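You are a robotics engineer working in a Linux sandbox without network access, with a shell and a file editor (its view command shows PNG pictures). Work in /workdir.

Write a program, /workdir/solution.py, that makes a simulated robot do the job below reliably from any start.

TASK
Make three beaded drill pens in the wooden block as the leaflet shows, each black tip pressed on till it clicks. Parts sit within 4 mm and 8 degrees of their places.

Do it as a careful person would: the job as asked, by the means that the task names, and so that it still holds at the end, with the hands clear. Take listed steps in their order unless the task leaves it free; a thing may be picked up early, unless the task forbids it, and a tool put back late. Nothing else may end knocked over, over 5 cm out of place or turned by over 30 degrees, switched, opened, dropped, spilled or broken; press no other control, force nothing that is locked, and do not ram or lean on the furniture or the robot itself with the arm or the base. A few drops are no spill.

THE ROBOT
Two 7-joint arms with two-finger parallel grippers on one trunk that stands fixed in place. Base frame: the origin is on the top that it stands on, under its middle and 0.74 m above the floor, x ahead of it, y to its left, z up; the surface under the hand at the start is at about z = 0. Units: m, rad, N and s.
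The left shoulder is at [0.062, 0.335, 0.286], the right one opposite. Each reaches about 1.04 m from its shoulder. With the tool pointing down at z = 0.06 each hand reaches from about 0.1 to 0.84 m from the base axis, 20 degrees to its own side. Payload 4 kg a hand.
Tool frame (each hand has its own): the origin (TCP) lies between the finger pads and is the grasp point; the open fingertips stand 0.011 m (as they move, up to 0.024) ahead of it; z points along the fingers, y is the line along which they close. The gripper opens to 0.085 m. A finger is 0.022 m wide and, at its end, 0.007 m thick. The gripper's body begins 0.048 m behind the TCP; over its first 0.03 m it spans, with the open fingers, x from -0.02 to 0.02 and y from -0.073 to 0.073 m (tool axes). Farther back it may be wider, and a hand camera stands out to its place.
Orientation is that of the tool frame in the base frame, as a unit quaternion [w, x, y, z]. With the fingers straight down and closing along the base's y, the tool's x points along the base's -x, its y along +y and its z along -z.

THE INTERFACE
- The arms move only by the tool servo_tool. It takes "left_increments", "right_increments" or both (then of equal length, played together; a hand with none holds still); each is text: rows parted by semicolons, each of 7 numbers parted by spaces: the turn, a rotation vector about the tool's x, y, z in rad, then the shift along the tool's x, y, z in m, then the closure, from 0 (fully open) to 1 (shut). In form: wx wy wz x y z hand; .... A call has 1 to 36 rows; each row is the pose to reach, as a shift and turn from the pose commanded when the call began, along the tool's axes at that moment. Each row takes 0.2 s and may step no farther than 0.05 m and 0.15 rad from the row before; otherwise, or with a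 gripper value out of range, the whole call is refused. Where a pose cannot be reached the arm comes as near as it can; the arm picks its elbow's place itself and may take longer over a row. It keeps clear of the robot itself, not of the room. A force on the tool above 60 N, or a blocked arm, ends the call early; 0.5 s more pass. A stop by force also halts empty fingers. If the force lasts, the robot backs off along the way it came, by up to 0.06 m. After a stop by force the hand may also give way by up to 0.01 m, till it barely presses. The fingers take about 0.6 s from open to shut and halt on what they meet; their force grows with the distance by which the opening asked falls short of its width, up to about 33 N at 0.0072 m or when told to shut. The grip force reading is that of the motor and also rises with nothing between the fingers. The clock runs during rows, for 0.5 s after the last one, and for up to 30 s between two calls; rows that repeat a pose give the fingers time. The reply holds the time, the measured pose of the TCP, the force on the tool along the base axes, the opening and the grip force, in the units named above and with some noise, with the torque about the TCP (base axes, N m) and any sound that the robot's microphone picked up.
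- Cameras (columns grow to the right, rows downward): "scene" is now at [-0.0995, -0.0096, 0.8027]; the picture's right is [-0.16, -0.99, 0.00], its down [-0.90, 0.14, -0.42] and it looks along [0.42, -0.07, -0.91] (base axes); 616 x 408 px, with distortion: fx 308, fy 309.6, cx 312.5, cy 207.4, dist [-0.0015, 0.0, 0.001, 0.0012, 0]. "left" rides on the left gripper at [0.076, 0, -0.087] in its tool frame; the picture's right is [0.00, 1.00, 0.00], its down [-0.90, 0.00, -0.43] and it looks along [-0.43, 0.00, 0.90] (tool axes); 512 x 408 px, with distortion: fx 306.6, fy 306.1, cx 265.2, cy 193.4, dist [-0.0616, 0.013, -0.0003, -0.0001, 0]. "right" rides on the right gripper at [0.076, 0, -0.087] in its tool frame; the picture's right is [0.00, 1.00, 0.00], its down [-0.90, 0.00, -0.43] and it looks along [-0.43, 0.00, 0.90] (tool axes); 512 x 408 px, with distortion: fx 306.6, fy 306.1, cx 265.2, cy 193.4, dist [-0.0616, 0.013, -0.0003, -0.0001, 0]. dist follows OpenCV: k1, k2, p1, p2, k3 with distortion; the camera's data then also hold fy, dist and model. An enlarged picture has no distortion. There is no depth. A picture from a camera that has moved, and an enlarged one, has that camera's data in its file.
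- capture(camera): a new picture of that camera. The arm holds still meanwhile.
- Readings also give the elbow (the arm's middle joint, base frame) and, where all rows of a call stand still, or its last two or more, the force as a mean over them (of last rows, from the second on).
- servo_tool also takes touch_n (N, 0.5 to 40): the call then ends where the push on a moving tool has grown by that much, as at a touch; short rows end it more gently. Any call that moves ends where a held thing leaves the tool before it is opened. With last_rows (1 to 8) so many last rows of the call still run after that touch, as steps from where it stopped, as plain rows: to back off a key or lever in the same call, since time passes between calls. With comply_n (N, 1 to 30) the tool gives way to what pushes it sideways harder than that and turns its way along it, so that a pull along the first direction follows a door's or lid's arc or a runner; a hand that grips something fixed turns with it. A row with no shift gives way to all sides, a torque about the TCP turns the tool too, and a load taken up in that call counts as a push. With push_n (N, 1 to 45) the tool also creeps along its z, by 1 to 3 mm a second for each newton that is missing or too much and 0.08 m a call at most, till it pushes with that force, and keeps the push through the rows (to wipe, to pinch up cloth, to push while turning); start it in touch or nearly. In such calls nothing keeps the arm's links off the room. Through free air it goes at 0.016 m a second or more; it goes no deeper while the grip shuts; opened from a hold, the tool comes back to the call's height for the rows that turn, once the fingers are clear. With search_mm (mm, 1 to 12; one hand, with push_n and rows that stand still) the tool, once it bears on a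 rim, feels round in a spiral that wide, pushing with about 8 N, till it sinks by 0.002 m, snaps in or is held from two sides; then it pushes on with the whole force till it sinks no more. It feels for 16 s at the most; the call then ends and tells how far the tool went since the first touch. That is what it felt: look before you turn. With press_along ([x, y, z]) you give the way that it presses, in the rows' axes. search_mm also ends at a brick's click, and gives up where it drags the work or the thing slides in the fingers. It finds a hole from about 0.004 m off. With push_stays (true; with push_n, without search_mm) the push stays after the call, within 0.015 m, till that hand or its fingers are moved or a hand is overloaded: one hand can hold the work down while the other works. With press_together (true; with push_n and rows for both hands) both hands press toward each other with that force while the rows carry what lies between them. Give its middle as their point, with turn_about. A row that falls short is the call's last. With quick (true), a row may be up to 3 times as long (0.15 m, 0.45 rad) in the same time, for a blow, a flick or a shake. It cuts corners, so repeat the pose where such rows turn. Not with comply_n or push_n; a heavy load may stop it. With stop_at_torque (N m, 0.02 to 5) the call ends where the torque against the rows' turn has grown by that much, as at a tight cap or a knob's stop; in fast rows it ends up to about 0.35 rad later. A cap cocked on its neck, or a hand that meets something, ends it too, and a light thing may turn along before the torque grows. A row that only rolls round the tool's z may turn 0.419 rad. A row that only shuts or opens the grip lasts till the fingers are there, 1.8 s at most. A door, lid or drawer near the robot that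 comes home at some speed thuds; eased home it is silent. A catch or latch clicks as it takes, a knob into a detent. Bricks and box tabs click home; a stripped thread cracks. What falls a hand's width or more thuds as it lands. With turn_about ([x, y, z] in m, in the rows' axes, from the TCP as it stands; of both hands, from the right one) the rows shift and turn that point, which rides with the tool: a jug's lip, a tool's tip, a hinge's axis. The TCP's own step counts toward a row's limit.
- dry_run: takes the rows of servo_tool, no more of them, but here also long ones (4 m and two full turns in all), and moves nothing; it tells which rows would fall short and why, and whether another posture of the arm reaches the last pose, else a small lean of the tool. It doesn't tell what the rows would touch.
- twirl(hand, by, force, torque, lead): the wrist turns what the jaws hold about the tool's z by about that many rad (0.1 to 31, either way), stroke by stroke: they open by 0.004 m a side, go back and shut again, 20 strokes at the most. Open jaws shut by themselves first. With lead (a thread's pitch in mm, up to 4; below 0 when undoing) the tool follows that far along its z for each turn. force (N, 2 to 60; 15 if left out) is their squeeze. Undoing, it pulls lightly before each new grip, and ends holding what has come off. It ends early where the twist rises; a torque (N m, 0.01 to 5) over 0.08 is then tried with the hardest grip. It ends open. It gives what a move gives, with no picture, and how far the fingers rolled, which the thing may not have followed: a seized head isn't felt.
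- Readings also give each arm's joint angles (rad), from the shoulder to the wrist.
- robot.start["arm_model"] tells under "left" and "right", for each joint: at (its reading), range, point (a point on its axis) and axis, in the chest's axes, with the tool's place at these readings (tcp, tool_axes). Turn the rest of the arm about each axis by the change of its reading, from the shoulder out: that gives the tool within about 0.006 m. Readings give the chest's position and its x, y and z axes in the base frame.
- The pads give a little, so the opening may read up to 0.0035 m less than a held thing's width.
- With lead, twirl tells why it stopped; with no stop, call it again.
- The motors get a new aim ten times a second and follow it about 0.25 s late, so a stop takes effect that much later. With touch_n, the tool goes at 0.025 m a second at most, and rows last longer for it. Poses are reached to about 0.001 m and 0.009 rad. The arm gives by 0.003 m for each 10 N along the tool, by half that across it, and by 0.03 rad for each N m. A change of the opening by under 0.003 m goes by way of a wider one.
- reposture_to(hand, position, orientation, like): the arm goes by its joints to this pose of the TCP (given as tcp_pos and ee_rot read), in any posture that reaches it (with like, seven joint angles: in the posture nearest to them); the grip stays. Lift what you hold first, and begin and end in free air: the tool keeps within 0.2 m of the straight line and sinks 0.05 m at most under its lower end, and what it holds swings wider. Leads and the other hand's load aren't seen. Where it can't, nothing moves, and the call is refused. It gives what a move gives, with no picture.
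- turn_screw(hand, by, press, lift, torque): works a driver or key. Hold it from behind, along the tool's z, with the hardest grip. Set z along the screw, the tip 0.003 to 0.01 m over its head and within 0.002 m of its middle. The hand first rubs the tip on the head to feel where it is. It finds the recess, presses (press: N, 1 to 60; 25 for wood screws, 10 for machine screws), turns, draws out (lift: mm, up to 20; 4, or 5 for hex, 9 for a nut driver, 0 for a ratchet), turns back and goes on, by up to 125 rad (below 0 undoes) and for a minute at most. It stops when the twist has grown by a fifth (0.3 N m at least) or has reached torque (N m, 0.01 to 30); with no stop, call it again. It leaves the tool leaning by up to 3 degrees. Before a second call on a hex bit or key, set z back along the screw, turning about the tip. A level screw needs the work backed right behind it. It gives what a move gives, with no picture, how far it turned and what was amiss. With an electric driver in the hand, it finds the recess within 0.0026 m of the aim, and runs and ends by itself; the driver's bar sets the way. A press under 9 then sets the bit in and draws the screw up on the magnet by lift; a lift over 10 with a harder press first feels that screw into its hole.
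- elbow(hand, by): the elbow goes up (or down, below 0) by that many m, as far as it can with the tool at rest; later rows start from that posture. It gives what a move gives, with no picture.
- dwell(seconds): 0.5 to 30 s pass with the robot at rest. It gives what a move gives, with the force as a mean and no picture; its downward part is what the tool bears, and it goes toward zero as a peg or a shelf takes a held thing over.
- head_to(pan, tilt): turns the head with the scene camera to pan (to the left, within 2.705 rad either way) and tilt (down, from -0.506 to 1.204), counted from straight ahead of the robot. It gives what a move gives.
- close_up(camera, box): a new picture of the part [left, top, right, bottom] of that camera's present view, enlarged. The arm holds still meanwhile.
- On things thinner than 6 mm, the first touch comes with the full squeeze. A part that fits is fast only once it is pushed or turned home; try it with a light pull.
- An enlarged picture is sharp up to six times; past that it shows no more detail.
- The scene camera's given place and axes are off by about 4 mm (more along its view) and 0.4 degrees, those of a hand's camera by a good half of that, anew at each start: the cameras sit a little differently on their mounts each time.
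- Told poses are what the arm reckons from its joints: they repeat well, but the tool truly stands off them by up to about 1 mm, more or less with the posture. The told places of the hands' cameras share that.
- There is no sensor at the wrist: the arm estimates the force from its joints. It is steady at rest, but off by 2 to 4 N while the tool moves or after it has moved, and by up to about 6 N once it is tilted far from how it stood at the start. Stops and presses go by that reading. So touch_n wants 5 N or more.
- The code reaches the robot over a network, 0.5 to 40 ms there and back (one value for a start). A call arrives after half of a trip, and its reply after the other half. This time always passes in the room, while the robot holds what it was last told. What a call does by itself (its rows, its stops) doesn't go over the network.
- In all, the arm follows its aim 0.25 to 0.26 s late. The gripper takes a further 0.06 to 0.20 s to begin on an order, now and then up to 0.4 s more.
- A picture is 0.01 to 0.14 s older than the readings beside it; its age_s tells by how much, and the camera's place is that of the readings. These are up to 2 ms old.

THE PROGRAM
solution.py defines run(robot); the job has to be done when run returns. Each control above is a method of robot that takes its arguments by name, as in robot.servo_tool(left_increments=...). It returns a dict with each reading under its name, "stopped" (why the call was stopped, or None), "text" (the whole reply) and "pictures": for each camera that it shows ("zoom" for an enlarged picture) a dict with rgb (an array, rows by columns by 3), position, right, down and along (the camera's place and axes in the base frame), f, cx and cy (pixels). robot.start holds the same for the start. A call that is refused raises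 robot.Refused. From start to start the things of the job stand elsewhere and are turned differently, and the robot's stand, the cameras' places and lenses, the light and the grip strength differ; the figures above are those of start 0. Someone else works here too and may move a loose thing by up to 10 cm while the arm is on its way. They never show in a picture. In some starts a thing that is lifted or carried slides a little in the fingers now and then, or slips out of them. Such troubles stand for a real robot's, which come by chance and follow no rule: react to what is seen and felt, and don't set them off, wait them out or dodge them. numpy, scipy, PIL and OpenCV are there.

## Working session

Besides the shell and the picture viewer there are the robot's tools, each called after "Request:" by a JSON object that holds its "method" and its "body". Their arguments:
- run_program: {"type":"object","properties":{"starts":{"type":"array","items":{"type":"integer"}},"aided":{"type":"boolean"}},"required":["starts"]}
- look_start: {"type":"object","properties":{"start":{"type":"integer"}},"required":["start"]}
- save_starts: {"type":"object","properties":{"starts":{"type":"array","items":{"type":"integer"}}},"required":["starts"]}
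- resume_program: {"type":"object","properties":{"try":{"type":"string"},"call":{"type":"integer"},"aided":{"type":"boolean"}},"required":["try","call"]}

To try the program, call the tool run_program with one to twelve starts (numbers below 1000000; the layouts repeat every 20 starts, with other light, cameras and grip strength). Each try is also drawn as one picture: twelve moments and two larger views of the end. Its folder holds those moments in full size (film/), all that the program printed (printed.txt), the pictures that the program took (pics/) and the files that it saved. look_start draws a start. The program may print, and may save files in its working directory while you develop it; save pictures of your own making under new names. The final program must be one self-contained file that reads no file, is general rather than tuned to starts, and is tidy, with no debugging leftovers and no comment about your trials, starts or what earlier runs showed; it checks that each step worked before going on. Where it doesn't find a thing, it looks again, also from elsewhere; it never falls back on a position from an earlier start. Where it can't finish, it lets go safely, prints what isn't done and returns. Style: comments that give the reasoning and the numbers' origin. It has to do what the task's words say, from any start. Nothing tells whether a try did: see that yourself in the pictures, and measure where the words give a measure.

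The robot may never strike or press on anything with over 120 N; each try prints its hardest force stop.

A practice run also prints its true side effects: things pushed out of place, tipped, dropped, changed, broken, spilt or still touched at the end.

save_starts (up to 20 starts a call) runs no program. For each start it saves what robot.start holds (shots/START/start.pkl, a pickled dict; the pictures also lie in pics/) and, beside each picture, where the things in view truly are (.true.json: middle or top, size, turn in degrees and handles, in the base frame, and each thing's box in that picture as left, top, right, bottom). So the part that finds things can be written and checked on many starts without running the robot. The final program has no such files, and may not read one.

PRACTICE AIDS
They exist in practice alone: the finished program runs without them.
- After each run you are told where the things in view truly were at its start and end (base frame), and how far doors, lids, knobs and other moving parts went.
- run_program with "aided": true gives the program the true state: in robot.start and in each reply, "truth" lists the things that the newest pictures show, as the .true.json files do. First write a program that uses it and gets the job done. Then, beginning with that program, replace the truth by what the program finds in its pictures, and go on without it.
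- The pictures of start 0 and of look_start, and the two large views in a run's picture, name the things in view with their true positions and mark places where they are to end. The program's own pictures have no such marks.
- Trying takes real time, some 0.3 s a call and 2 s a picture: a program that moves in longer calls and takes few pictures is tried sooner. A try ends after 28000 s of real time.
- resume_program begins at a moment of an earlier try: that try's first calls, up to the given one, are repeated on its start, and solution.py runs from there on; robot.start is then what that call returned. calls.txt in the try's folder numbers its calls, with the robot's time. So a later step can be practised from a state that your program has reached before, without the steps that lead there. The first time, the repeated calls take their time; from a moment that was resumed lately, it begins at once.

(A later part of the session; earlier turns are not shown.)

```bash
cd /workdir && ls -la . dev && wc -l dev/*.py
```

```text
.:
total 52
drwxr-xr-x  8 agent agent  4096 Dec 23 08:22 .
drwxr-xr-x 22 root  root   4096 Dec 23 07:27 ..
drwxr-xr-x  2 agent agent  4096 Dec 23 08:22 __pycache__
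drwxr-xr-x  2 agent agent  4096 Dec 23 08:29 dev
drwxr-xr-x  2 agent agent  4096 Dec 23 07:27 pics
drwxr-xr-x  7 agent agent  4096 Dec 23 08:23 runs
drwxr-xr-x 22 agent agent  4096 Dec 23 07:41 shots
-rw-r--r--  1 agent agent 15835 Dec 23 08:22 solution.py
drwxr-xr-x  3 agent agent  4096 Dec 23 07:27 start0

dev:
total 92
drwxr-xr-x 2 agent agent 4096 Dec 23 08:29 .
drwxr-xr-x 8 agent agent 4096 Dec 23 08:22 ..
-rwxr-xr-x 1 agent agent   83 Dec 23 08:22 b.sh
-rw-r--r-- 1 agent agent  995 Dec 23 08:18 dl.py
-rw-r--r-- 1 agent agent 1512 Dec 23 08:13 e1.py
-rw-r--r-- 1 agent agent 1527 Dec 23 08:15 e2.py
-rw-r--r-- 1 agent agent 2604 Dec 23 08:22 e3.py
-rw-r--r-- 1 agent agent 1129 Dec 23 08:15 mont.py
-rw-r--r-- 1 agent agent 1335 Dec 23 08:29 off.py
-rw-r--r-- 1 agent agent  174 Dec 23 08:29 p0_head.py
-rw-r--r-- 1 agent agent 2560 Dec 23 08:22 p1_geom.py
-rw-r--r-- 1 agent agent 8361 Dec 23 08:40 p2_arm.py
-rw-r--r-- 1 agent agent 2237 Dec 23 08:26 p3_view.py
-rw-r--r-- 1 agent agent 5887 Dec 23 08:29 p4_kit.py
-rw-r--r-- 1 agent agent 7723 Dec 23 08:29 p5_motion.py
-rw-r--r-- 1 agent agent 7136 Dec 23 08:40 p6_plan.py
-rw-r--r-- 1 agent agent 4758 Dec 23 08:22 xlib.py
   19 dev/dl.py
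   23 dev/e1.py
   25 dev/e2.py
   43 dev/e3.py
   22 dev/mont.py
   25 dev/off.py
    7 dev/p0_head.py
   67 dev/p1_geom.py
  164 dev/p2_arm.py
   50 dev/p3_view.py
  132 dev/p4_kit.py
  152 dev/p5_motion.py
  138 dev/p6_plan.py
   91 dev/xlib.py
  958 total
```

```bash
cd /workdir/dev && cat p0_head.py p1_geom.py p2_arm.py p3_view.py
```

```text
"""Make three beaded drill pens in the wooden block."""

from dataclasses import dataclass, field

import cv2
import numpy as np
from scipy.spatial.transform import Rotation


# ------------------------------------------------------------------------------------------------
# Geometry. A pose is a 4 x 4 matrix; most helpers also take stacks of them.
# ------------------------------------------------------------------------------------------------

X, Y, Z = np.eye(3)


def unit(v):
    v = np.asarray(v, float)
    return v / np.maximum(np.linalg.norm(v, axis=-1, keepdims=True), 1e-12)


def wrap(angle, period=2 * np.pi):
    return (angle + period / 2) % period - period / 2


def turn(axis, angle):
    """Rotation matrix about an axis; a stack of them for an array of angles."""
    angle = np.asarray(angle, float)
    vectors = (angle[..., None] * unit(axis)).reshape(-1, 3)
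    return Rotation.from_rotvec(vectors).as_matrix().reshape(angle.shape + (3, 3))


def pose(position=(0, 0, 0), rotation=np.eye(3)):
    position, rotation = np.asarray(position, float), np.asarray(rotation, float)
    result = np.zeros(np.broadcast_shapes(position.shape[:-1], rotation.shape[:-2]) + (4, 4))
    result[..., :3, :3], result[..., :3, 3], result[..., 3, 3] = rotation, position, 1
    return result


def apply(frame, points):
    return np.asarray(points) @ np.swapaxes(frame[..., :3, :3], -1, -2) + frame[..., None, :3, 3]


def shifted(frame, by):
    return pose(frame[..., :3, 3] + by, frame[..., :3, :3])


def frame_along(axis, hint=X):
    """A rotation whose z is the given axis and whose x is as near to the hint as it can be."""
    z = unit(axis)
    y = np.cross(z, hint)
    y = unit(y if np.linalg.norm(y) > 1e-3 else np.cross(z, [0.3, 0.8, 0.5]))
    return np.column_stack([np.cross(y, z), y, z])


def tool_rotation(bearing, tilt=0.0):
    """Fingers down, the camera on the side of this compass bearing; a tilt lifts the camera."""
    return turn(Z, bearing) @ np.diag([1.0, -1.0, -1.0]) @ turn(Y, tilt)


def gap(a, b):
    """Distance and angle between two poses."""
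    cosine = (np.einsum("...ij,...ij", a[..., :3, :3], b[..., :3, :3]) - 1) / 2
    return np.linalg.norm(a[..., :3, 3] - b[..., :3, 3], axis=-1), np.arccos(np.clip(cosine, -1, 1))


def straight(a, b, step, angle_step=0.1):
    """Evenly spaced poses after a, up to and including b."""
    distance, angle = gap(a, b)
    count = int(max(distance / step, angle / angle_step)) + 1
    share = np.arange(1, count + 1)[:, None] / count
    change = Rotation.from_matrix(b[:3, :3] @ a[:3, :3].T).as_rotvec()
    return pose(a[:3, 3] + share * (b[:3, 3] - a[:3, 3]),
                Rotation.from_rotvec(share * change).as_matrix() @ a[:3, :3])


# ------------------------------------------------------------------------------------------------
# The robot's body. The lengths and signs are those of robot.start["arm_model"] with all joints at
# zero; its sideways offsets of under 7 mm are left out, since this model only judges reach and
# clearance. The hand's outline was measured in pictures that the other hand took of it.
# ------------------------------------------------------------------------------------------------

HANDS = ("left", "right")
SHOULDER = {"left": np.array([0.06, 0.33, 0.2857]), "right": np.array([0.06, -0.33, 0.2857])}
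JOINT_SIGN = {"left": np.array([-1, 1, 1, 1, 1, 1, 1]), "right": np.array([1, 1, -1, 1, -1, 1, -1])}
UPPER_ARM, FOREARM, WRIST_TO_TCP = 0.4208, 0.3143, 0.3095
JOINT_LIMIT = np.array([3.054, 2.199, 3.054, 2.530, 3.054, 2.042, 3.054])
JOINT_SPARE = np.array([0.35, 0.15, 0.35, 0.06, 0.35, 0.12, 0.40])
HALF_TURN = np.diag([-1.0, -1.0, 1.0])
FULL_OPENING = 0.085
CAMERA_AT, CAMERA_LOOKS = np.array([0.076, 0, -0.087]), unit([-0.43, 0, 0.903])


def other(hand):
    return HANDS[1 - HANDS.index(hand)]


def forward(hand, joints):
    """Elbow, wrist and tool pose for joint readings."""
    a = np.moveaxis(np.asarray(joints) * JOINT_SIGN[hand], -1, 0)
    upper = turn(Z, a[0]) @ turn(Y, a[1])
    fore = upper @ turn(Z, a[2]) @ turn(Y, a[3])
    tool = fore @ turn(Z, a[4]) @ turn(Y, a[5]) @ turn(Z, a[6]) @ HALF_TURN
    elbow = SHOULDER[hand] + UPPER_ARM * upper[..., 2]
    wrist = elbow + FOREARM * fore[..., 2]
    return elbow, wrist, pose(wrist + WRIST_TO_TCP * tool[..., 2], tool)


def inverse(hand, tool):
    """Joint readings with the elbow straight above the line from shoulder to wrist, and how far
    (rad) they stay inside their working range; that is negative for a pose out of reach."""
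    reach = tool[..., :3, 3] - WRIST_TO_TCP * tool[..., :3, 2] - SHOULDER[hand]
    span = np.linalg.norm(reach, axis=-1)
    bend = np.arccos(np.clip((span**2 - UPPER_ARM**2 - FOREARM**2) / (2 * UPPER_ARM * FOREARM), -1, 1))
    swing = np.arctan2(reach[..., 1], reach[..., 0])
    lean = np.arccos(reach[..., 2] / span) - np.arctan2(FOREARM * np.sin(bend),
                                                        UPPER_ARM + FOREARM * np.cos(bend))
    rest = np.swapaxes(turn(Z, swing) @ turn(Y, lean + bend), -1, -2) @ tool[..., :3, :3] @ HALF_TURN
    joints = np.stack([swing, lean, 0 * swing, bend, np.arctan2(rest[..., 1, 2], rest[..., 0, 2]),
                       np.arccos(np.clip(rest[..., 2, 2], -1, 1)),
                       np.arctan2(rest[..., 2, 1], -rest[..., 2, 0])], -1) * JOINT_SIGN[hand]
    spare = np.min(JOINT_LIMIT - JOINT_SPARE - np.abs(joints), axis=-1)
    # A stretched elbow or a straight wrist is a singular posture, where joints would have to race.
    return joints, np.minimum(spare, np.minimum(joints[..., 3] - 0.35, joints[..., 5] - 0.35))


def fingertips(opening):
    """How far the fingertips stand ahead of the TCP: they swing on links 57 mm long."""
    return -0.0328 + np.sqrt(0.0572**2 - (np.asarray(opening) / 2 - 0.0056) ** 2)


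def hand_spheres(opening):
    """The hand as rows of x, y, z, radius and the berth that each piece is to be given."""
    tip, face = fingertips(opening), opening / 2
    knuckle = np.array([face + 0.020, tip - 0.049])
    spheres = []
    for side in (1, -1):
        for back in (0.0035, 0.008):
            spheres += [(x, side * (face + 0.0035), tip - back, 0.0037, 0.001)
                        for x in (-0.0078, -0.0026, 0.0026, 0.0078)]
        for back in (0.013, 0.021, 0.029, 0.037):
            spheres += [(x, side * (face + 0.0066), tip - back, 0.007, 0.002) for x in (-0.005, 0.005)]
        for share in (0, 0.33, 0.67, 1):
            y, z = knuckle + share * (np.array([0.057, -0.075]) - knuckle)
            spheres += [(x, side * y, z, 0.014, 0.004) for x in (-0.007, 0.007)]
        for y, z in ((face + 0.010, tip - 0.048), (face / 2 + 0.015, -0.045), (0.022, -0.060), (0.006, -0.058)):
            spheres += [(x, side * y, z, 0.010, 0.002) for x in (-0.010, 0.010)]
        spheres += [(0, side * 0.022, -0.080, 0.025, 0.004), (0.068, side * 0.030, -0.158, 0.025, 0.006)]
    spheres += [(0, 0, z, 0.041, 0.006) for z in (-0.100, -0.130, -0.160, -0.200, -0.240, -0.275)]
    spheres += [(0.085, 0, -0.099, 0.023, 0.006), (0.055, 0, -0.120, 0.014, 0.006),
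                (0.066, 0, -0.158, 0.025, 0.006), (-0.036, 0, -0.101, 0.026, 0.004)]
    return np.array(spheres)


def arm_spheres(hand, elbow, wrist):
    """Upper arm and forearm in the same form, in the base frame."""
    share = np.linspace(0, 1, 6)[:, None]
    elbow, wrist = elbow[..., None, :], wrist[..., None, :]
    centres = np.concatenate([SHOULDER[hand] + share[2:] * (elbow - SHOULDER[hand]),
                              elbow + share[1:] * (wrist - elbow)], axis=-2)
    return np.concatenate([centres, np.broadcast_to([0.055, 0.010], centres.shape[:-1] + (2,))], -1)


def placed(spheres, frames):
    centres = apply(frames, spheres[:, :3])
    return np.concatenate([centres, np.broadcast_to(spheres[:, 3:], centres.shape[:-1] + (2,))], -1)


@dataclass
class Solid:
    """An obstacle: a box with these half sizes, or the upright cylinder that fits in it."""
    frame: np.ndarray
    half: np.ndarray
    is_round: bool = False

    def distance(self, points):
        local = np.abs((points - self.frame[:3, 3]) @ self.frame[:3, :3])
        if self.is_round:
            outside = np.stack([np.hypot(local[..., 0], local[..., 1]), local[..., 2]], -1) - self.half[1:]
        else:
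            outside = local - self.half
        return np.linalg.norm(np.maximum(outside, 0), axis=-1)


def box(frame, low, high):
    low, high = np.asarray(low, float), np.asarray(high, float)
    return Solid(frame @ pose((low + high) / 2), (high - low) / 2)


def cylinder(start, end, radius):
    start, end = np.asarray(start, float), np.asarray(end, float)
    half = np.array([radius, radius, np.linalg.norm(end - start) / 2])
    return Solid(pose((start + end) / 2, frame_along(end - start)), half, True)


def arm_solids(hand, joints):
    """A resting arm as an obstacle; its shoulder is wider than the column that carries it."""
    elbow, wrist, tool = forward(hand, joints)
    upper, fore = unit(elbow - SHOULDER[hand]), unit(wrist - elbow)
    return [cylinder(SHOULDER[hand] - 0.05 * upper, elbow + 0.05 * upper, 0.062),
            cylinder(elbow - 0.05 * fore, wrist + 0.05 * fore, 0.058),
            box(tool, [-0.06, -0.08, -0.36], [0.11, 0.08, 0.025])]


# The columns under the shoulders, and the head's pole with its foot and bracket.
TRUNK = [cylinder(top * [1, 1, 0], top + 0.045 * Z, 0.048) for top in SHOULDER.values()] + [
    cylinder([0, 0, 0], [0, 0, 0.045], 0.051),
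    box(np.eye(4), [-0.10, -0.03, 0.04], [0.074, 0.03, 0.11]),
    cylinder([0, 0, 0.1], [-0.12, 0, 0.75], 0.03),
    box(np.eye(4), [-0.20, -0.08, 0.72], [-0.04, 0.08, 0.9])]


def clearance(spheres, solids, enough=0.03):
    """For each set of spheres, the least room that is left beyond their berths."""
    centres, reach = spheres[..., :3], spheres[..., 3] + spheres[..., 4]
    room = np.full(spheres.shape[:-2], enough)
    if room.size:
        low, high = centres.reshape(-1, 3).min(0), centres.reshape(-1, 3).max(0)
        within = np.linalg.norm(high - low) / 2 + reach.max() + enough
        for solid in solids:
            if solid.distance((low + high) / 2) < within:
                room = np.minimum(room, np.min(solid.distance(centres) - reach, axis=-1))
    return room


def follow(hand, joints, path):
    """The joint readings along a path of tool poses. The arm picks its elbow's place by turning its
    joints as little as it can, so the pseudo-inverse foretells it."""
    nudges, course = np.vstack([np.zeros(7), 1e-5 * np.eye(7)]), []
    for target in path:
        for _ in range(2):
            poses = np.concatenate([forward(hand, joints + nudges)[2], target[None]])
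            turns = Rotation.from_matrix(poses[1:, :3, :3] @ poses[0, :3, :3].T).as_rotvec()
            steps = np.hstack([poses[1:, :3, 3] - poses[0, :3, 3], turns])
            jacobian = steps[:7].T / 1e-5
            joints = joints + jacobian.T @ np.linalg.solve(jacobian @ jacobian.T + 1e-5 * np.eye(6), steps[7])
        course.append(joints)
    return np.array(course)


class View:
    """A picture with its camera. The correction moves the told camera pose to the true one."""

    def __init__(self, picture, correction=np.eye(4)):
        self.rgb = picture["rgb"]
        axes = np.column_stack([picture["right"], picture["down"], picture["along"]])
        self.told = pose(picture["position"], Rotation.from_matrix(axes).as_matrix())
        self.frame = self.told @ correction
        self.focal = np.array([picture["f"], picture.get("fy", picture["f"])])
        self.centre = np.array([picture["cx"], picture["cy"]])
        self.distortion = np.array(picture.get("dist", np.zeros(5)), float)
        self.size = np.array(self.rgb.shape[1::-1])

    @property
    def position(self):
        return self.frame[:3, 3]

    def depth(self, points):
        return (np.asarray(points) - self.position) @ self.frame[:3, 2]

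    def scale(self, point):
        """Pixels per metre at this point."""
        return self.focal[0] / max(self.depth(point), 1e-3)

    def project(self, points):
        local = (np.asarray(points) - self.position) @ self.frame[:3, :3]
        flat = local[..., :2] / np.maximum(local[..., 2:], 1e-3)
        if self.distortion.any():
            k1, k2, p1, p2, k3 = self.distortion
            x, y = flat[..., 0], flat[..., 1]
            r2 = np.minimum(x * x + y * y, 3.0)
            radial = 1 + r2 * (k1 + r2 * (k2 + r2 * k3))
            flat = np.stack([x * radial + 2 * p1 * x * y + p2 * (r2 + 2 * x * x),
                             y * radial + p1 * (r2 + 2 * y * y) + 2 * p2 * x * y], -1)
        return flat * self.focal + self.centre

    def ray(self, pixel):
        flat = (np.asarray(pixel, float) - self.centre) / self.focal
        if self.distortion.any():
            flat = cv2.undistortPoints(flat.reshape(-1, 1, 2), np.eye(3), self.distortion).reshape(flat.shape)
        return unit(np.concatenate([flat, np.ones_like(flat[..., :1])], -1) @ self.frame[:3, :3].T)

    def at_height(self, pixel, height):
        ray = self.ray(pixel)
        return self.position + ray * (height - self.position[2]) / ray[..., 2:]

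    def inside(self, pixels, border=0):
        return np.all((pixels >= border) & (pixels <= self.size - 1 - border), axis=-1)
```

```bash
cd /workdir/dev && cat p4_kit.py p5_motion.py
```

```text
# ------------------------------------------------------------------------------------------------
# The kit. All sizes were measured in enlarged pictures. A part's frame sits in its middle, with z
# along its axis, pointing up when the part is in its place.
# ------------------------------------------------------------------------------------------------

def lathe(profile, facets):
    """The corners of a turned body, from (height, radius) pairs in mm."""
    around = np.arange(facets) * 2 * np.pi / facets
    return np.array([(r * np.cos(a), r * np.sin(a), z) for z, r in profile for a in around]) / 1000


@dataclass(eq=False)
class Shape:
    kind: str
    pieces: list       # convex bodies, as their corners
    length: float
    width: float       # across the stretch that the fingers hold
    hold_at: float     # where that stretch is, along the axis
    period: float      # the turn about the axis after which it looks the same; 0 if it is round
    reversible: bool   # whether both ends are alike

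    def __post_init__(self):
        self.corners = np.vstack(self.pieces)
        self.radius = np.hypot(self.corners[:, 0], self.corners[:, 1]).max()

    def solids(self, frame):
        return [cylinder(*apply(frame, np.outer([piece[:, 2].min(), piece[:, 2].max()], Z)),
                         np.hypot(piece[:, 0], piece[:, 1]).max()) for piece in self.pieces]

    def spheres(self, frame):
        heights = np.linspace(-0.5, 0.5, 5) * max(self.length - 2 * self.radius, 0)
        return placed(np.array([(0, 0, z, self.radius, 0.003) for z in heights]), frame)


BARREL = Shape("barrel", [lathe([(-60.5, 1.15), (-53.5, 1.15)], 16),                    # brass nib
                          lathe([(-53.5, 2), (-45.5, 5), (10.5, 5)], 24),               # body
                          lathe([(-29.5, 7.5), (-25.5, 7.5)], 24),                      # collar
                          lathe([(10.5, 1.5), (58.5, 1.5), (60.5, 0.7)], 16)],          # rod
               0.121, 0.010, -0.0115, 0, False)
GRIP = Shape("grip", [lathe([(-17, 8), (-14, 9), (14, 9), (17, 8)], 32)], 0.034, 0.018, 0.009, 0, True)
TALL_BEAD = Shape("bead", [lathe([(-7.5, 5.5), (-4.5, 8.6), (4.5, 8.6), (7.5, 5.5)], 12)],
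                  0.015, 0.017, 0, np.pi / 6, True)
WIDE_BEAD = Shape("bead", [lathe([(-6.5, 7.15), (-4, 9.5), (4, 9.5), (6.5, 7.15)], 8)],
                  0.013, 0.019, 0, np.pi / 4, True)
BLADE = np.array([(x, y, z) for x in (-2, 2) for y in (-5.5, 5.5) for z in (4, 12)]) / 1000
TIP = Shape("tip", [lathe([(-12, 7), (4, 7)], 32), BLADE], 0.024, 0.014, -0.003, np.pi, False)
COLLAR_AT = -0.0295

# The leaflet's steps 2 to 7, each for the left, the middle and the right pen.
STEPS = [("silver",) * 3, ("lilac",) * 3, ("red", "green", "purple"), ("orange", "teal", "pink"),
         ("yellow", "blue", "white"), ("black",) * 3]
SHAPE_OF = {colour: shape for step, shape in
            zip(STEPS, (BARREL, GRIP, TALL_BEAD, WIDE_BEAD, TALL_BEAD, TIP)) for colour in step}


@dataclass(eq=False)
class Part:
    colour: str
    frame: np.ndarray

    @property
    def shape(self):
        return SHAPE_OF[self.colour]

    @property
    def position(self):
        return self.frame[:3, 3]

    @property
    def axis(self):
        return self.frame[:3, 2]

    @property
    def name(self):
        return f"{self.colour} {self.shape.kind}"


# The bench's frame lies on the table under the block's middle hole, with y along the row of holes.
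BOARD_TOP, BLOCK_TOP, HOLE_PITCH = 0.009, 0.054, 0.065
BOARD = ([-0.100, -0.395, 0], [0.160, 0.400, BOARD_TOP])
BLOCK = ([-0.052, -0.104, 0], [0.026, 0.104, BLOCK_TOP])
TRAY = ([-0.135, 0.436, 0], [0.43, 0.70, 0.062])
WALL_Y, BACK_WALL_X, TABLE_FRONT_X = -0.570, 0.44, -0.375
RACK_SLOTS = (0.160, 0.220, 0.280)


@dataclass
class Bench:
    """Everything that stands on the table."""
    frame: np.ndarray
    leaflet: np.ndarray                                     # middle of its foot, z up its face
    loose: list = field(default_factory=list)
    pens: list = field(default_factory=lambda: [[], [], []])

    def point(self, *local):
        return apply(self.frame, [local])[0]

    def local(self, points):
        return (np.asarray(points) - self.frame[:3, 3]) @ self.frame[:3, :3]

    def hole(self, pen):
        return self.point(0, (1 - pen) * HOLE_PITCH, BLOCK_TOP)

    def floor(self, point):
        """The height of what a loose part stands on there."""
        at = self.local(point)[:2]
        for low, high in (BLOCK, BOARD):
            if np.all(at > low[:2]) and np.all(at < high[:2]):
                return high[2]
        return 0.0

    def fixtures(self):
        solids = [box(self.frame, *corners) for corners in (
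            BOARD, BLOCK, TRAY, ([-1, -1, -0.2], [1, 1.5, 0]), ([-1, -1, 0], [1, WALL_Y, 2]),
            ([BACK_WALL_X, -1, 0], [1, 1.5, 2]), ([-0.11, 0.47, 0], [0.43, 1.2, 0.11]))]
        solids.append(box(self.leaflet, [0, -0.215, 0], [0.05, 0.215, 0.30]))
        for x in (-0.035, 0.008):       # the rack's rails, with two cheeks at each slot
            solids.append(box(self.frame, [x - 0.004, 0.140, 0], [x + 0.004, 0.300, 0.029]))
            solids += [box(self.frame, [x - 0.004, y - 0.0093, 0], [x + 0.004, y + 0.0093, 0.0345])
                       for y in RACK_SLOTS]
        for x in (-0.052, 0.008, 0.068):
            solids.append(cylinder(self.point(x, 0.360, 0), self.point(x, 0.360, 0.026), 0.004))
        for x in (-0.060, -0.002, 0.056):
            solids += [cylinder(self.point(x, y, 0), self.point(x, y, 0.015), 0.002)
                       for y in (-0.160, -0.220, -0.280, -0.340)]
        return solids

    def solids(self, without=None):
        parts = [part for part in self.loose + sum(self.pens, []) if part is not without]
        return self.fixtures() + [solid for part in parts for solid in part.shape.solids(part.frame)]


# ------------------------------------------------------------------------------------------------
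# Moving the arms
# ------------------------------------------------------------------------------------------------

class Trouble(Exception):
    """A step didn't work. The job lets go of what it holds, looks again and has another try."""


# A row may step 0.05 m and 0.15 rad; a call may have 36 rows.
ROW_STEP, ROW_TURN, CALL_ROWS = 0.046, 0.138, 36
# Resting places: high enough for the other arm to work below and to leave the head's view free.
REST = {hand: pose(SHOULDER[hand] * [0, 0.95, 0] + [0.40, 0, 0.42], tool_rotation(0)) for hand in HANDS}


class Arms:
    """The robot's readings, and moves that keep clear of the bench."""

    def __init__(self, robot):
        self.robot, self.reply, self.bench = robot, robot.start, None
        self.asked = {hand: FULL_OPENING for hand in HANDS}
        self.load = None        # the part in the working hand
        self.hold = None        # its pose in the tool's frame

    def call(self, control, **arguments):
        try:
            reply = getattr(self.robot, control)(**arguments)
        except self.robot.Refused as refusal:
            raise Trouble(f"{control} was refused: {refusal}") from None
        if "left_tcp_pos" in reply:
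            self.reply = reply
        return reply

    def tool(self, hand):
        w, x, y, z = self.reply[hand + "_ee_rot"]
        return pose(self.reply[hand + "_tcp_pos"], Rotation.from_quat([x, y, z, w]).as_matrix())

    def joints(self, hand):
        return np.array(self.reply[hand + "_joint angles"])

    def opening(self, hand):
        return self.reply[hand + "_gripper_width"]

    def force(self, hand):
        return np.array(self.reply[hand + "_wrist_force"])

    def rows(self, hand, path):
        steps = np.linalg.inv(self.tool(hand)) @ path
        closure = np.clip(1 - self.asked[hand] / FULL_OPENING, 0, 1)
        table = np.column_stack([Rotation.from_matrix(steps[:, :3, :3]).as_rotvec(), steps[:, :3, 3],
                                 np.full(len(steps), closure)])
        return {hand + "_increments": ";".join(" ".join(f"{v:.5f}" for v in row) for row in table)}

    def play(self, hand, path, **options):
        """Run through the poses; tell why the robot stopped early, if it did."""
        for piece in np.array_split(path, -(-len(path) // CALL_ROWS)):
            if gap(self.tool(hand), piece[0])[0] > 0.0495 or gap(self.tool(hand), piece[0])[1] > 0.1485:
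                return "the arm fell short"
            reply = self.call("servo_tool", **self.rows(hand, piece), **options)
            if reply["stopped"]:
                return reply["stopped"]
        return None

    def line(self, hand, goal, step=0.02, **options):
        return self.play(hand, straight(self.tool(hand), goal, step), **options)

    def set_opening(self, hand, opening):
        """One row that only works the fingers lasts till they are there."""
        self.asked[hand] = opening
        self.call("servo_tool", **{hand + "_increments":
                                   f"0 0 0 0 0 0 {np.clip(1 - opening / FULL_OPENING, 0, 1):.4f}"})

    def obstacles(self, hand, without=None, resting=False):
        """All that this arm must not touch; the other arm as it stands, or as it will rest."""
        idle = other(hand)
        joints = inverse(idle, REST[idle])[0] if resting else self.joints(idle)
        return TRUNK + arm_solids(idle, joints) + (self.bench.solids(without) if self.bench else [])

    def room(self, hand, tools, joints, spheres, solids):
        """The clearance of hand and arm at each of these poses."""
        elbow, wrist, _ = forward(hand, joints)
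        return np.minimum(clearance(placed(spheres, tools), solids),
                          clearance(arm_spheres(hand, elbow, wrist), solids))

    def outline(self, hand):
        spheres = hand_spheres(self.opening(hand) if self.load else self.asked[hand])
        return np.vstack([spheres, self.load.shape.spheres(self.hold)]) if self.load else spheres

    def arc(self, hand, start, goal):
        """The tool's path if the joints turn evenly. It goes round the arm's own column and takes the
        wrist the way round that its range allows."""
        first, last = inverse(hand, start)[0], inverse(hand, goal)[0]
        first[6] = self.joints(hand)[6] + wrap(first[6] - self.joints(hand)[6])
        for count in range(2, 200):
            joints = np.linspace(first, last, count)
            path = forward(hand, joints)[2]
            distance, angle = gap(path[1:], path[:-1])
            if distance.max() < ROW_STEP and angle.max() < ROW_TURN:
                break
        return path[1:], joints[1:]

    def route(self, hand, goal):
        """Up, across and down, at the lowest height that leaves room."""
        start, spheres, solids = self.tool(hand), self.outline(hand), self.obstacles(hand)
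        best = None
        for height in (0, 0.07, 0.10, 0.14, 0.18, 0.22, 0.27, 0.33, 0.40):
            ends = [shifted(end, Z * max(height - end[2, 3], 0)) for end in (start, goal)]
            if inverse(hand, ends[1])[1] < -0.05:
                continue
            across, joints = self.arc(hand, *ends)
            # The arm follows late and so cuts corners: the middle of a long way needs more room.
            away = np.minimum(gap(across, start)[0], gap(across, goal)[0])
            fine = np.concatenate([straight(a, b, 0.015) for a, b in zip([ends[0], *across], across)])
            away = np.minimum(gap(fine, start)[0], gap(fine, goal)[0])
            room = np.min(self.room(hand, fine, inverse(hand, fine)[0], spheres, solids)
                          - np.minimum(0.2 * away, 0.018))
            up, down = (straight(a, b, 0.035) if gap(a, b)[0] > 0 else np.empty((0, 4, 4))
                        for a, b in ((start, ends[0]), (ends[1], goal)))
            if best is None or room > best[0] + 0.002:
                best = room, up, across, down
            if room > 0:
                break
        if best is None or best[0] < -0.012:
            raise Trouble(f"the {hand} arm finds no free way")
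        return best[1:]

    def travel(self, hand, goal):
        """Move through free air. Rows are quick, but let the elbow wander; where it would wander far
        or come near the wall, the arm crosses by its joints instead, which also rights the elbow."""
        up, across, down = self.route(hand, goal)
        path = np.concatenate([up, across, down])
        course = follow(hand, self.joints(hand), path)
        elbows, wrists, _ = forward(hand, course)
        strays = np.linalg.norm(elbows - forward(hand, inverse(hand, path)[0])[0], axis=-1)
        if (strays[-1] < 0.10 and np.all(np.abs(course) < JOINT_LIMIT - 0.02)
                and clearance(arm_spheres(hand, elbows, wrists), self.obstacles(hand)).min() > 0):
            stopped = self.play(hand, path)
        else:
            stopped = self.play(hand, up) if len(up) else None
            stopped = stopped or self.call(
                "reposture_to", hand=hand, position=across[-1, :3, 3].tolist(),
                orientation=Rotation.from_matrix(across[-1, :3, :3]).as_quat()[[3, 0, 1, 2]].tolist(),
                like=inverse(hand, across[-1])[0].tolist())["stopped"]
            stopped = stopped or (self.play(hand, down) if len(down) else None)
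        distance, angle = gap(self.tool(hand), goal)
        if stopped or distance > 0.01 or angle > 0.05:
            raise Trouble(f"the {hand} arm didn't arrive: {stopped or 'it fell short'}")

    def rest(self, hand):
        if gap(self.tool(hand), REST[hand])[0] > 0.02:
            self.travel(hand, REST[hand])
```

```bash
cd /workdir/dev && cat p6_plan.py off.py b.sh mont.py dl.py; cat /tmp/t.py /tmp/t2.py
```

```text
# ------------------------------------------------------------------------------------------------
# Choosing a hand, a hold and a way to put the part down
# ------------------------------------------------------------------------------------------------

FINGER_GAP = 0.005      # between each open pad and the part; vision and arm err by under 2 mm
ROD_TOP = BLOCK_TOP - COLLAR_AT + BARREL.length / 2
# What a held part is carried to: its pen, or a free spot where it is set down for a better hold.
FIT, STAND, LAY = "fit", "stand", "lay"


@dataclass
class Plan:
    hand: str
    pick: np.ndarray        # tool pose at which the fingers shut
    purpose: str
    spots: np.ndarray       # poses to choose from for the part


def tilt_of(tools):
    return np.arccos(np.clip(-tools[..., 2, 2], -1, 1))


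def standoff(tools, by=0.035):
    """Drawn back along the fingers till they are clear of the part."""
    return shifted(tools, -by * tools[..., :3, 2])


def holds(part):
    """Tool poses that take the part by its sides, from above, and what each of them costs. The spin
    is that of the closing line about the part's axis, the slant that of the fingers against it."""
    shape, upright = part.shape, abs(part.axis[2]) > 0.99
    frame = part.frame[:3, :3] if upright else frame_along(part.axis, Z)
    spins = np.radians(np.arange(0, 360, 7.5 if upright else 10))
    slants = np.radians(np.arange(-180, 180, 5 if shape is BARREL else 15))
    spins, slants = (grid.ravel() for grid in np.meshgrid(spins, slants))
    rotations = frame @ tool_rotation(spins, slants)
    roll = np.abs(np.arcsin(rotations[:, 2, 1].clip(-1, 1)))
    keep = (tilt_of(rotations) < np.radians(56)) & (roll < np.radians(41 if shape is BARREL else 21))
    turn_costs = 2 * roll + (0 if shape is BARREL else 2 * tilt_of(rotations))
    if upright and shape.kind == "bead":     # it sits firmest on two flats
        turn_costs += 0.8 * np.abs(wrap(spins + np.pi / 2 - shape.period / 2, shape.period)) / shape.period
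    rotations, turn_costs = rotations[keep], turn_costs[keep]
    along = shape.hold_at if upright or shape is not GRIP else 0
    tools, costs = [], []
    # Where on the pads the part lies. Off their middle, a finger clears the board's edge, and a slanted
    # finger the table.
    for across, depth, cost in ((0, 0.005, 0), (0.005, 0.0045, 0.5), (-0.005, 0.0045, 0.5),
                                (0.007, 0.003, 1.2), (-0.007, 0.003, 1.2)):
        on_pad = np.array([across, 0, fingertips(shape.width) - depth])
        for slide in ((0, 0.003, 0.007) if shape is BARREL else (0,)):
            tools.append(pose(part.position + (along + slide) * part.axis - rotations @ on_pad, rotations))
            costs.append(cost + 40 * slide + turn_costs)
    tools, costs = np.concatenate(tools), np.concatenate(costs)
    if shape is BARREL:     # the pads must shut on the body, beside the collar
        keep = clearance(placed(hand_spheres(shape.width), tools), [shape.solids(part.frame)[2]]) > 0
        tools, costs = tools[keep], costs[keep]
    return tools, costs


def variants(shape, frame):
    """All the poses in which the part looks as it does in this one."""
    frames = frame @ pose(rotation=turn(Z, np.arange(0, 2 * np.pi - 1e-6, shape.period or np.radians(15))))
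    return np.concatenate([frames, frames @ pose(rotation=turn(X, np.pi))]) if shape.reversible else frames


def seat(bench, pen, shape):
    """The place of the next part on this pen, turned as the leaflet's view from above has it."""
    if shape is BARREL:
        height = -COLLAR_AT
    else:
        height = 0.004 + sum(part.shape.length for part in bench.pens[pen][1:]) + shape.length / 2
    return pose(bench.hole(pen) + height * Z, bench.frame[:3, :3])


def settings(shape, hold, spots, purpose):
    """Tool poses that put a part, held in this way, at the spots, and which of them are of use."""
    if purpose == LAY:      # whichever side of it is up, the closing line is to be level
        hold = pose(hold[:3, 3], frame_along(hold[:3, 2], -Z))
    tools = spots @ np.linalg.inv(hold)
    tilt = tilt_of(tools)
    if purpose != FIT:
        return tools[tilt < np.radians(62)]
    if shape is BARREL:
        return tools[tilt < np.radians(86)]
    # The camera must see the rod from the side, under the part: it may be lowered but hardly lifted.
    return tools[(tilt < np.radians(32)) & (tools[:, 2, 0] < 0.2)]


def pose_costs(arms, hand, stages, spheres, solids):
    """The cost of working at each of many tool poses, given as stacks for each stage of the move;
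    infinite if one is out of reach or touches something."""
    solved = [inverse(hand, tools) for tools in stages]
    spare = np.min([spare for _, spare in solved], axis=0)
    room = np.where(spare > 0, 0.005, -1.0)
    for tools, (joints, _) in zip(stages, solved):
        alive = room > 0
        room[alive] = np.minimum(room[alive], arms.room(hand, tools[alive], joints[alive], spheres, solids))
    costs = np.where(room > 0, 2 * (1 - room / 0.005) ** 2 + 4 * np.maximum(0.2 - spare, 0), np.inf)
    return costs, solved[0][0]


def pick_costs(arms, hand, part, tools):
    stages = [tools, standoff(tools, 0.015), standoff(tools), shifted(tools, 0.04 * Z)]
    solids = arms.obstacles(hand, part, resting=True)
    costs, joints = pose_costs(arms, hand, stages, hand_spheres(part.shape.width + 2 * FINGER_GAP), solids)
    return costs + 0.25 * np.abs(joints - inverse(hand, arms.tool(hand))[0]).max(-1), joints


def place_costs(arms, hand, part, tools, purpose, joints_before):
    threaded = purpose == FIT and part.shape is not BARREL
    rise = ROD_TOP + 0.06 - tools[:, 2:3, 3] + part.shape.length / 2 if threaded else 0.05
    stages = [shifted(tools, Z * rise * share) for share in (0, 0.5, 1)] + [standoff(tools)]
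    solids = arms.obstacles(hand, part, resting=True)
    costs, joints = pose_costs(arms, hand, stages, hand_spheres(part.shape.width + 0.008), solids)
    return costs + 1.5 * tilt_of(tools) + 0.25 * np.abs(joints - joints_before).max(-1)


def best_plan(arms, part, spots, purpose):
    """The cheapest hold that also lets the part be put at one of the spots, or None."""
    tools, hold_costs = holds(part)
    ways = [settings(part.shape, np.linalg.inv(tool) @ part.frame, spots, purpose) for tool in tools]
    useful = np.flatnonzero([len(way) for way in ways])
    options = []
    for hand in HANDS if len(useful) else ():
        costs, joints = pick_costs(arms, hand, part, tools[useful])
        costs += hold_costs[useful] + 0.5 * (gap(arms.tool(hand), REST[hand])[0] < 0.02)
        options += [(cost + 1.5 * tilt_of(ways[i]).min(), cost, hand, i, at)
                    for cost, i, at in zip(costs, useful, joints) if np.isfinite(cost)]
    best, least = None, np.inf
    for bound, cost, hand, i, joints in sorted(options, key=lambda option: option[0]):
        if bound + 0.3 >= least:
            break
        total = cost + place_costs(arms, hand, part, ways[i], purpose, joints).min()
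        if total < least:
            best, least = Plan(hand, tools[i], purpose, spots), total
    return best
# offline stand-in for the robot, to exercise the planner on the true layouts
import json,pickle,time
for f in ('p0_head','p1_geom','p2_arm','p3_view','p4_kit','p5_motion','p6_plan'): exec(open(f'/workdir/dev/{f}.py').read())
np.set_printoptions(precision=3, suppress=True, linewidth=160)
class Fake:
    Refused=KeyError
    def __init__(s,n): s.start=pickle.load(open(f'/workdir/shots/{n}/start.pkl','rb'))
def setq(arms,h,T):
    r=dict(arms.reply); r[h+'_tcp_pos']=T[:3,3]; r[h+'_ee_rot']=Rotation.from_matrix(T[:3,:3]).as_quat()[[3,0,1,2]]; r[h+'_joint angles']=inverse(h,T)[0]; arms.reply=r
def truth_parts(things):
    out=[]
    for t in things:
        c=t['name'].split()[0]
        if c not in SHAPE_OF: continue
        if c=='silver': R=frame_along(-X) if t['tilt']>45 else np.eye(3)
        elif t['tilt'] in (0,180): R=turn(Z,np.radians(t['yaw']))
        else: R=frame_along(np.sin(np.radians(t['tilt']))*Y+np.cos(np.radians(t['tilt']))*Z)
        out.append(Part(c,pose(t['centre'],R)))
    return out
def world(n):
    things=json.load(open(f'/workdir/shots/{n}/pics/000_scene.true.json'))['things']
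    b=things[0]['centre']; F=pose([b[0]+0.029,b[1]-0.280,0])
    arms=Arms(Fake(n)); arms.bench=Bench(F,F@pose([0.225,0.03,0],turn(Y,0.6)),truth_parts(things))
    for h in HANDS: setq(arms,h,REST[h])
    return arms
#!/bin/bash
cd /workdir; cat "$@" > solution.py; python3 -m py_compile solution.py
import sys,glob
from PIL import Image, ImageDraw
def mont(files,cols=3,w=512,out='/tmp/a.png'):
    ims=[Image.open(f).convert('RGB') for f in files]
    h=int(w*0.8)
    W=Image.new('RGB',(w*cols,h*((len(ims)+cols-1)//cols)))
    for i,(im,f) in enumerate(zip(ims,files)):
        s=min(w/im.width,h/im.height); im=im.resize((int(im.width*s),int(im.height*s)),Image.LANCZOS)
        ImageDraw.Draw(im).text((3,3),f.split('/')[-1][:-4],fill=(255,0,0))
        W.paste(im,((i%cols)*w,(i//cols)*h))
    W.save(out)
if __name__=='__main__':
    run=sorted(glob.glob('/workdir/runs/%s*'%sys.argv[1]))[-1]
    cols=int(sys.argv[2]); w=int(sys.argv[3])
    fs=[]
    for a in sys.argv[4:]:
        if a=='all': fs+=sorted(glob.glob(run+'/pics/*.png'))[3:]
        elif '-' in a and a[0].isdigit():
            lo,hi=map(int,a.split('-')); fs+=[f for f in sorted(glob.glob(run+'/pics/*.png'),key=lambda f:int(f.split('/')[-1].split('_')[0])) if lo<=int(f.split('/')[-1].split('_')[0])<=hi]
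        elif a.isdigit(): fs+=sorted(glob.glob(run+'/pics/%03d_*.png'%int(a)))
        else: fs+=sorted(glob.glob(run+'/'+a))
    mont(fs,cols,w)
import json,glob,numpy as np,cv2
from PIL import Image
np.set_printoptions(precision=4, suppress=True, linewidth=160)
def rundir(r): return sorted(glob.glob('/workdir/runs/%s*'%r))[-1]
def load(r,n=None):
    f=r if n is None else glob.glob(rundir(r)+'/pics/%03d_*.png'%n)[0]
    d=json.load(open(f[:-4]+'.json')); d={k:(np.array(v) if isinstance(v,list) else v) for k,v in d.items()}
    d['rgb']=np.array(Image.open(f).convert('RGB')); return d
def ray(p,u,v):
    K=np.array([[p['f'],0,p['cx']],[0,p.get('fy',p['f']),p['cy']],[0,0,1]])
    x,y=cv2.undistortPoints(np.array([[[u,v]]],float),K,np.array(p.get('dist',np.zeros(5)),float))[0,0]
    return p['along']+x*p['right']+y*p['down']
def onp(p,u,v,z,ax=2):
    d=ray(p,u,v); return (p['position']+d*(z-p['position'][ax])/d[ax])*1000
def tri(*obs):
    A=np.zeros((3,3));b=np.zeros(3)
    for p,u,v in obs:
        d=ray(p,u,v); d/=np.linalg.norm(d); M=np.eye(3)-np.outer(d,d); A+=M; b+=M@p['position']
    return np.linalg.solve(A,b)*1000
exec(open('/workdir/dev/off.py').read())
for n in range(20):
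    arms=world(n); b=arms.bench; t0=time.time(); out=[]
    for step in STEPS:
        for pen in (2,1,0):
            c=step[pen]; sh=SHAPE_OF[c]; ps=[p for p in b.loose if p.colour==c]
            if ps:
                p=min(ps,key=lambda p:p.position[1]); pl=best_plan(arms,p,variants(sh,seat(b,pen,sh)),'fit')
                if pl is None: out.append(f'NO {c} {(p.position*1000).round()} {p.axis[2]:.1f}')
                elif sh is BARREL or tilt_of(pl.pick)>0.01:
                    T=pl.target@np.linalg.inv(p.frame)@pl.pick
                    out.append(f'{c[:3]} {pl.hand[0]} t{np.degrees(tilt_of(pl.pick)):.0f}/{np.degrees(tilt_of(T)):.0f}'+(f' r{np.degrees(np.arcsin(pl.pick[2,1])):.0f} c{np.sign(T[2,0]):.0f} az{np.degrees(np.arctan2(-T[1,2],-T[0,2])):.0f}' if sh is BARREL else ''))
                b.loose.remove(p)
            b.pens[pen].append(Part(c,seat(b,pen,sh)))
    print(n,'%.0fs'%(time.time()-t0),'; '.join(out),flush=True)
exec(open('/workdir/dev/off.py').read())
for n in (2,12,18,4):
  arms=world(n); b=arms.bench
  for p in sorted([p for p in b.loose if p.colour=='silver'],key=lambda p:p.position[1]):
    tools,c=holds(p); ax=np.einsum('nji,j->ni',tools[:,:3,:3],p.axis); th=np.round(np.degrees(np.arcsin(-ax[:,2]))).astype(int); cam=np.sign(ax[:,0]).astype(int); roll=np.round(np.degrees(np.arcsin(tools[:,2,1]/np.maximum(1e-6,1))))
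    for h in HANDS:
        pc,_=pick_costs(arms,h,p,tools); ok=np.isfinite(pc)
        print(n,p.position[:2],h[0],{int(k):(int(th[ok&(cam==k)].max()) if (ok&(cam==k)).any() else None) for k in (1,-1)},end=' | ')
    print()
  for pen in range(3):
    for h in HANDS:
      res={}
      for k in (1,-1):
        for t in range(0,50,5):
            i=np.flatnonzero((th==t)&(cam==k))
            w=np.concatenate([settings(BARREL,np.linalg.inv(tools[j])@p.frame,variants(BARREL,seat(b,pen,BARREL)),FIT) for j in i[:: max(1,len(i)//12)]])
            if len(w) and np.isfinite(place_costs(arms,h,p,w,FIT,np.zeros(7))).any(): res[k]=t; break
      print('   place',pen,h[0],res,end=' | ')
    print()
```

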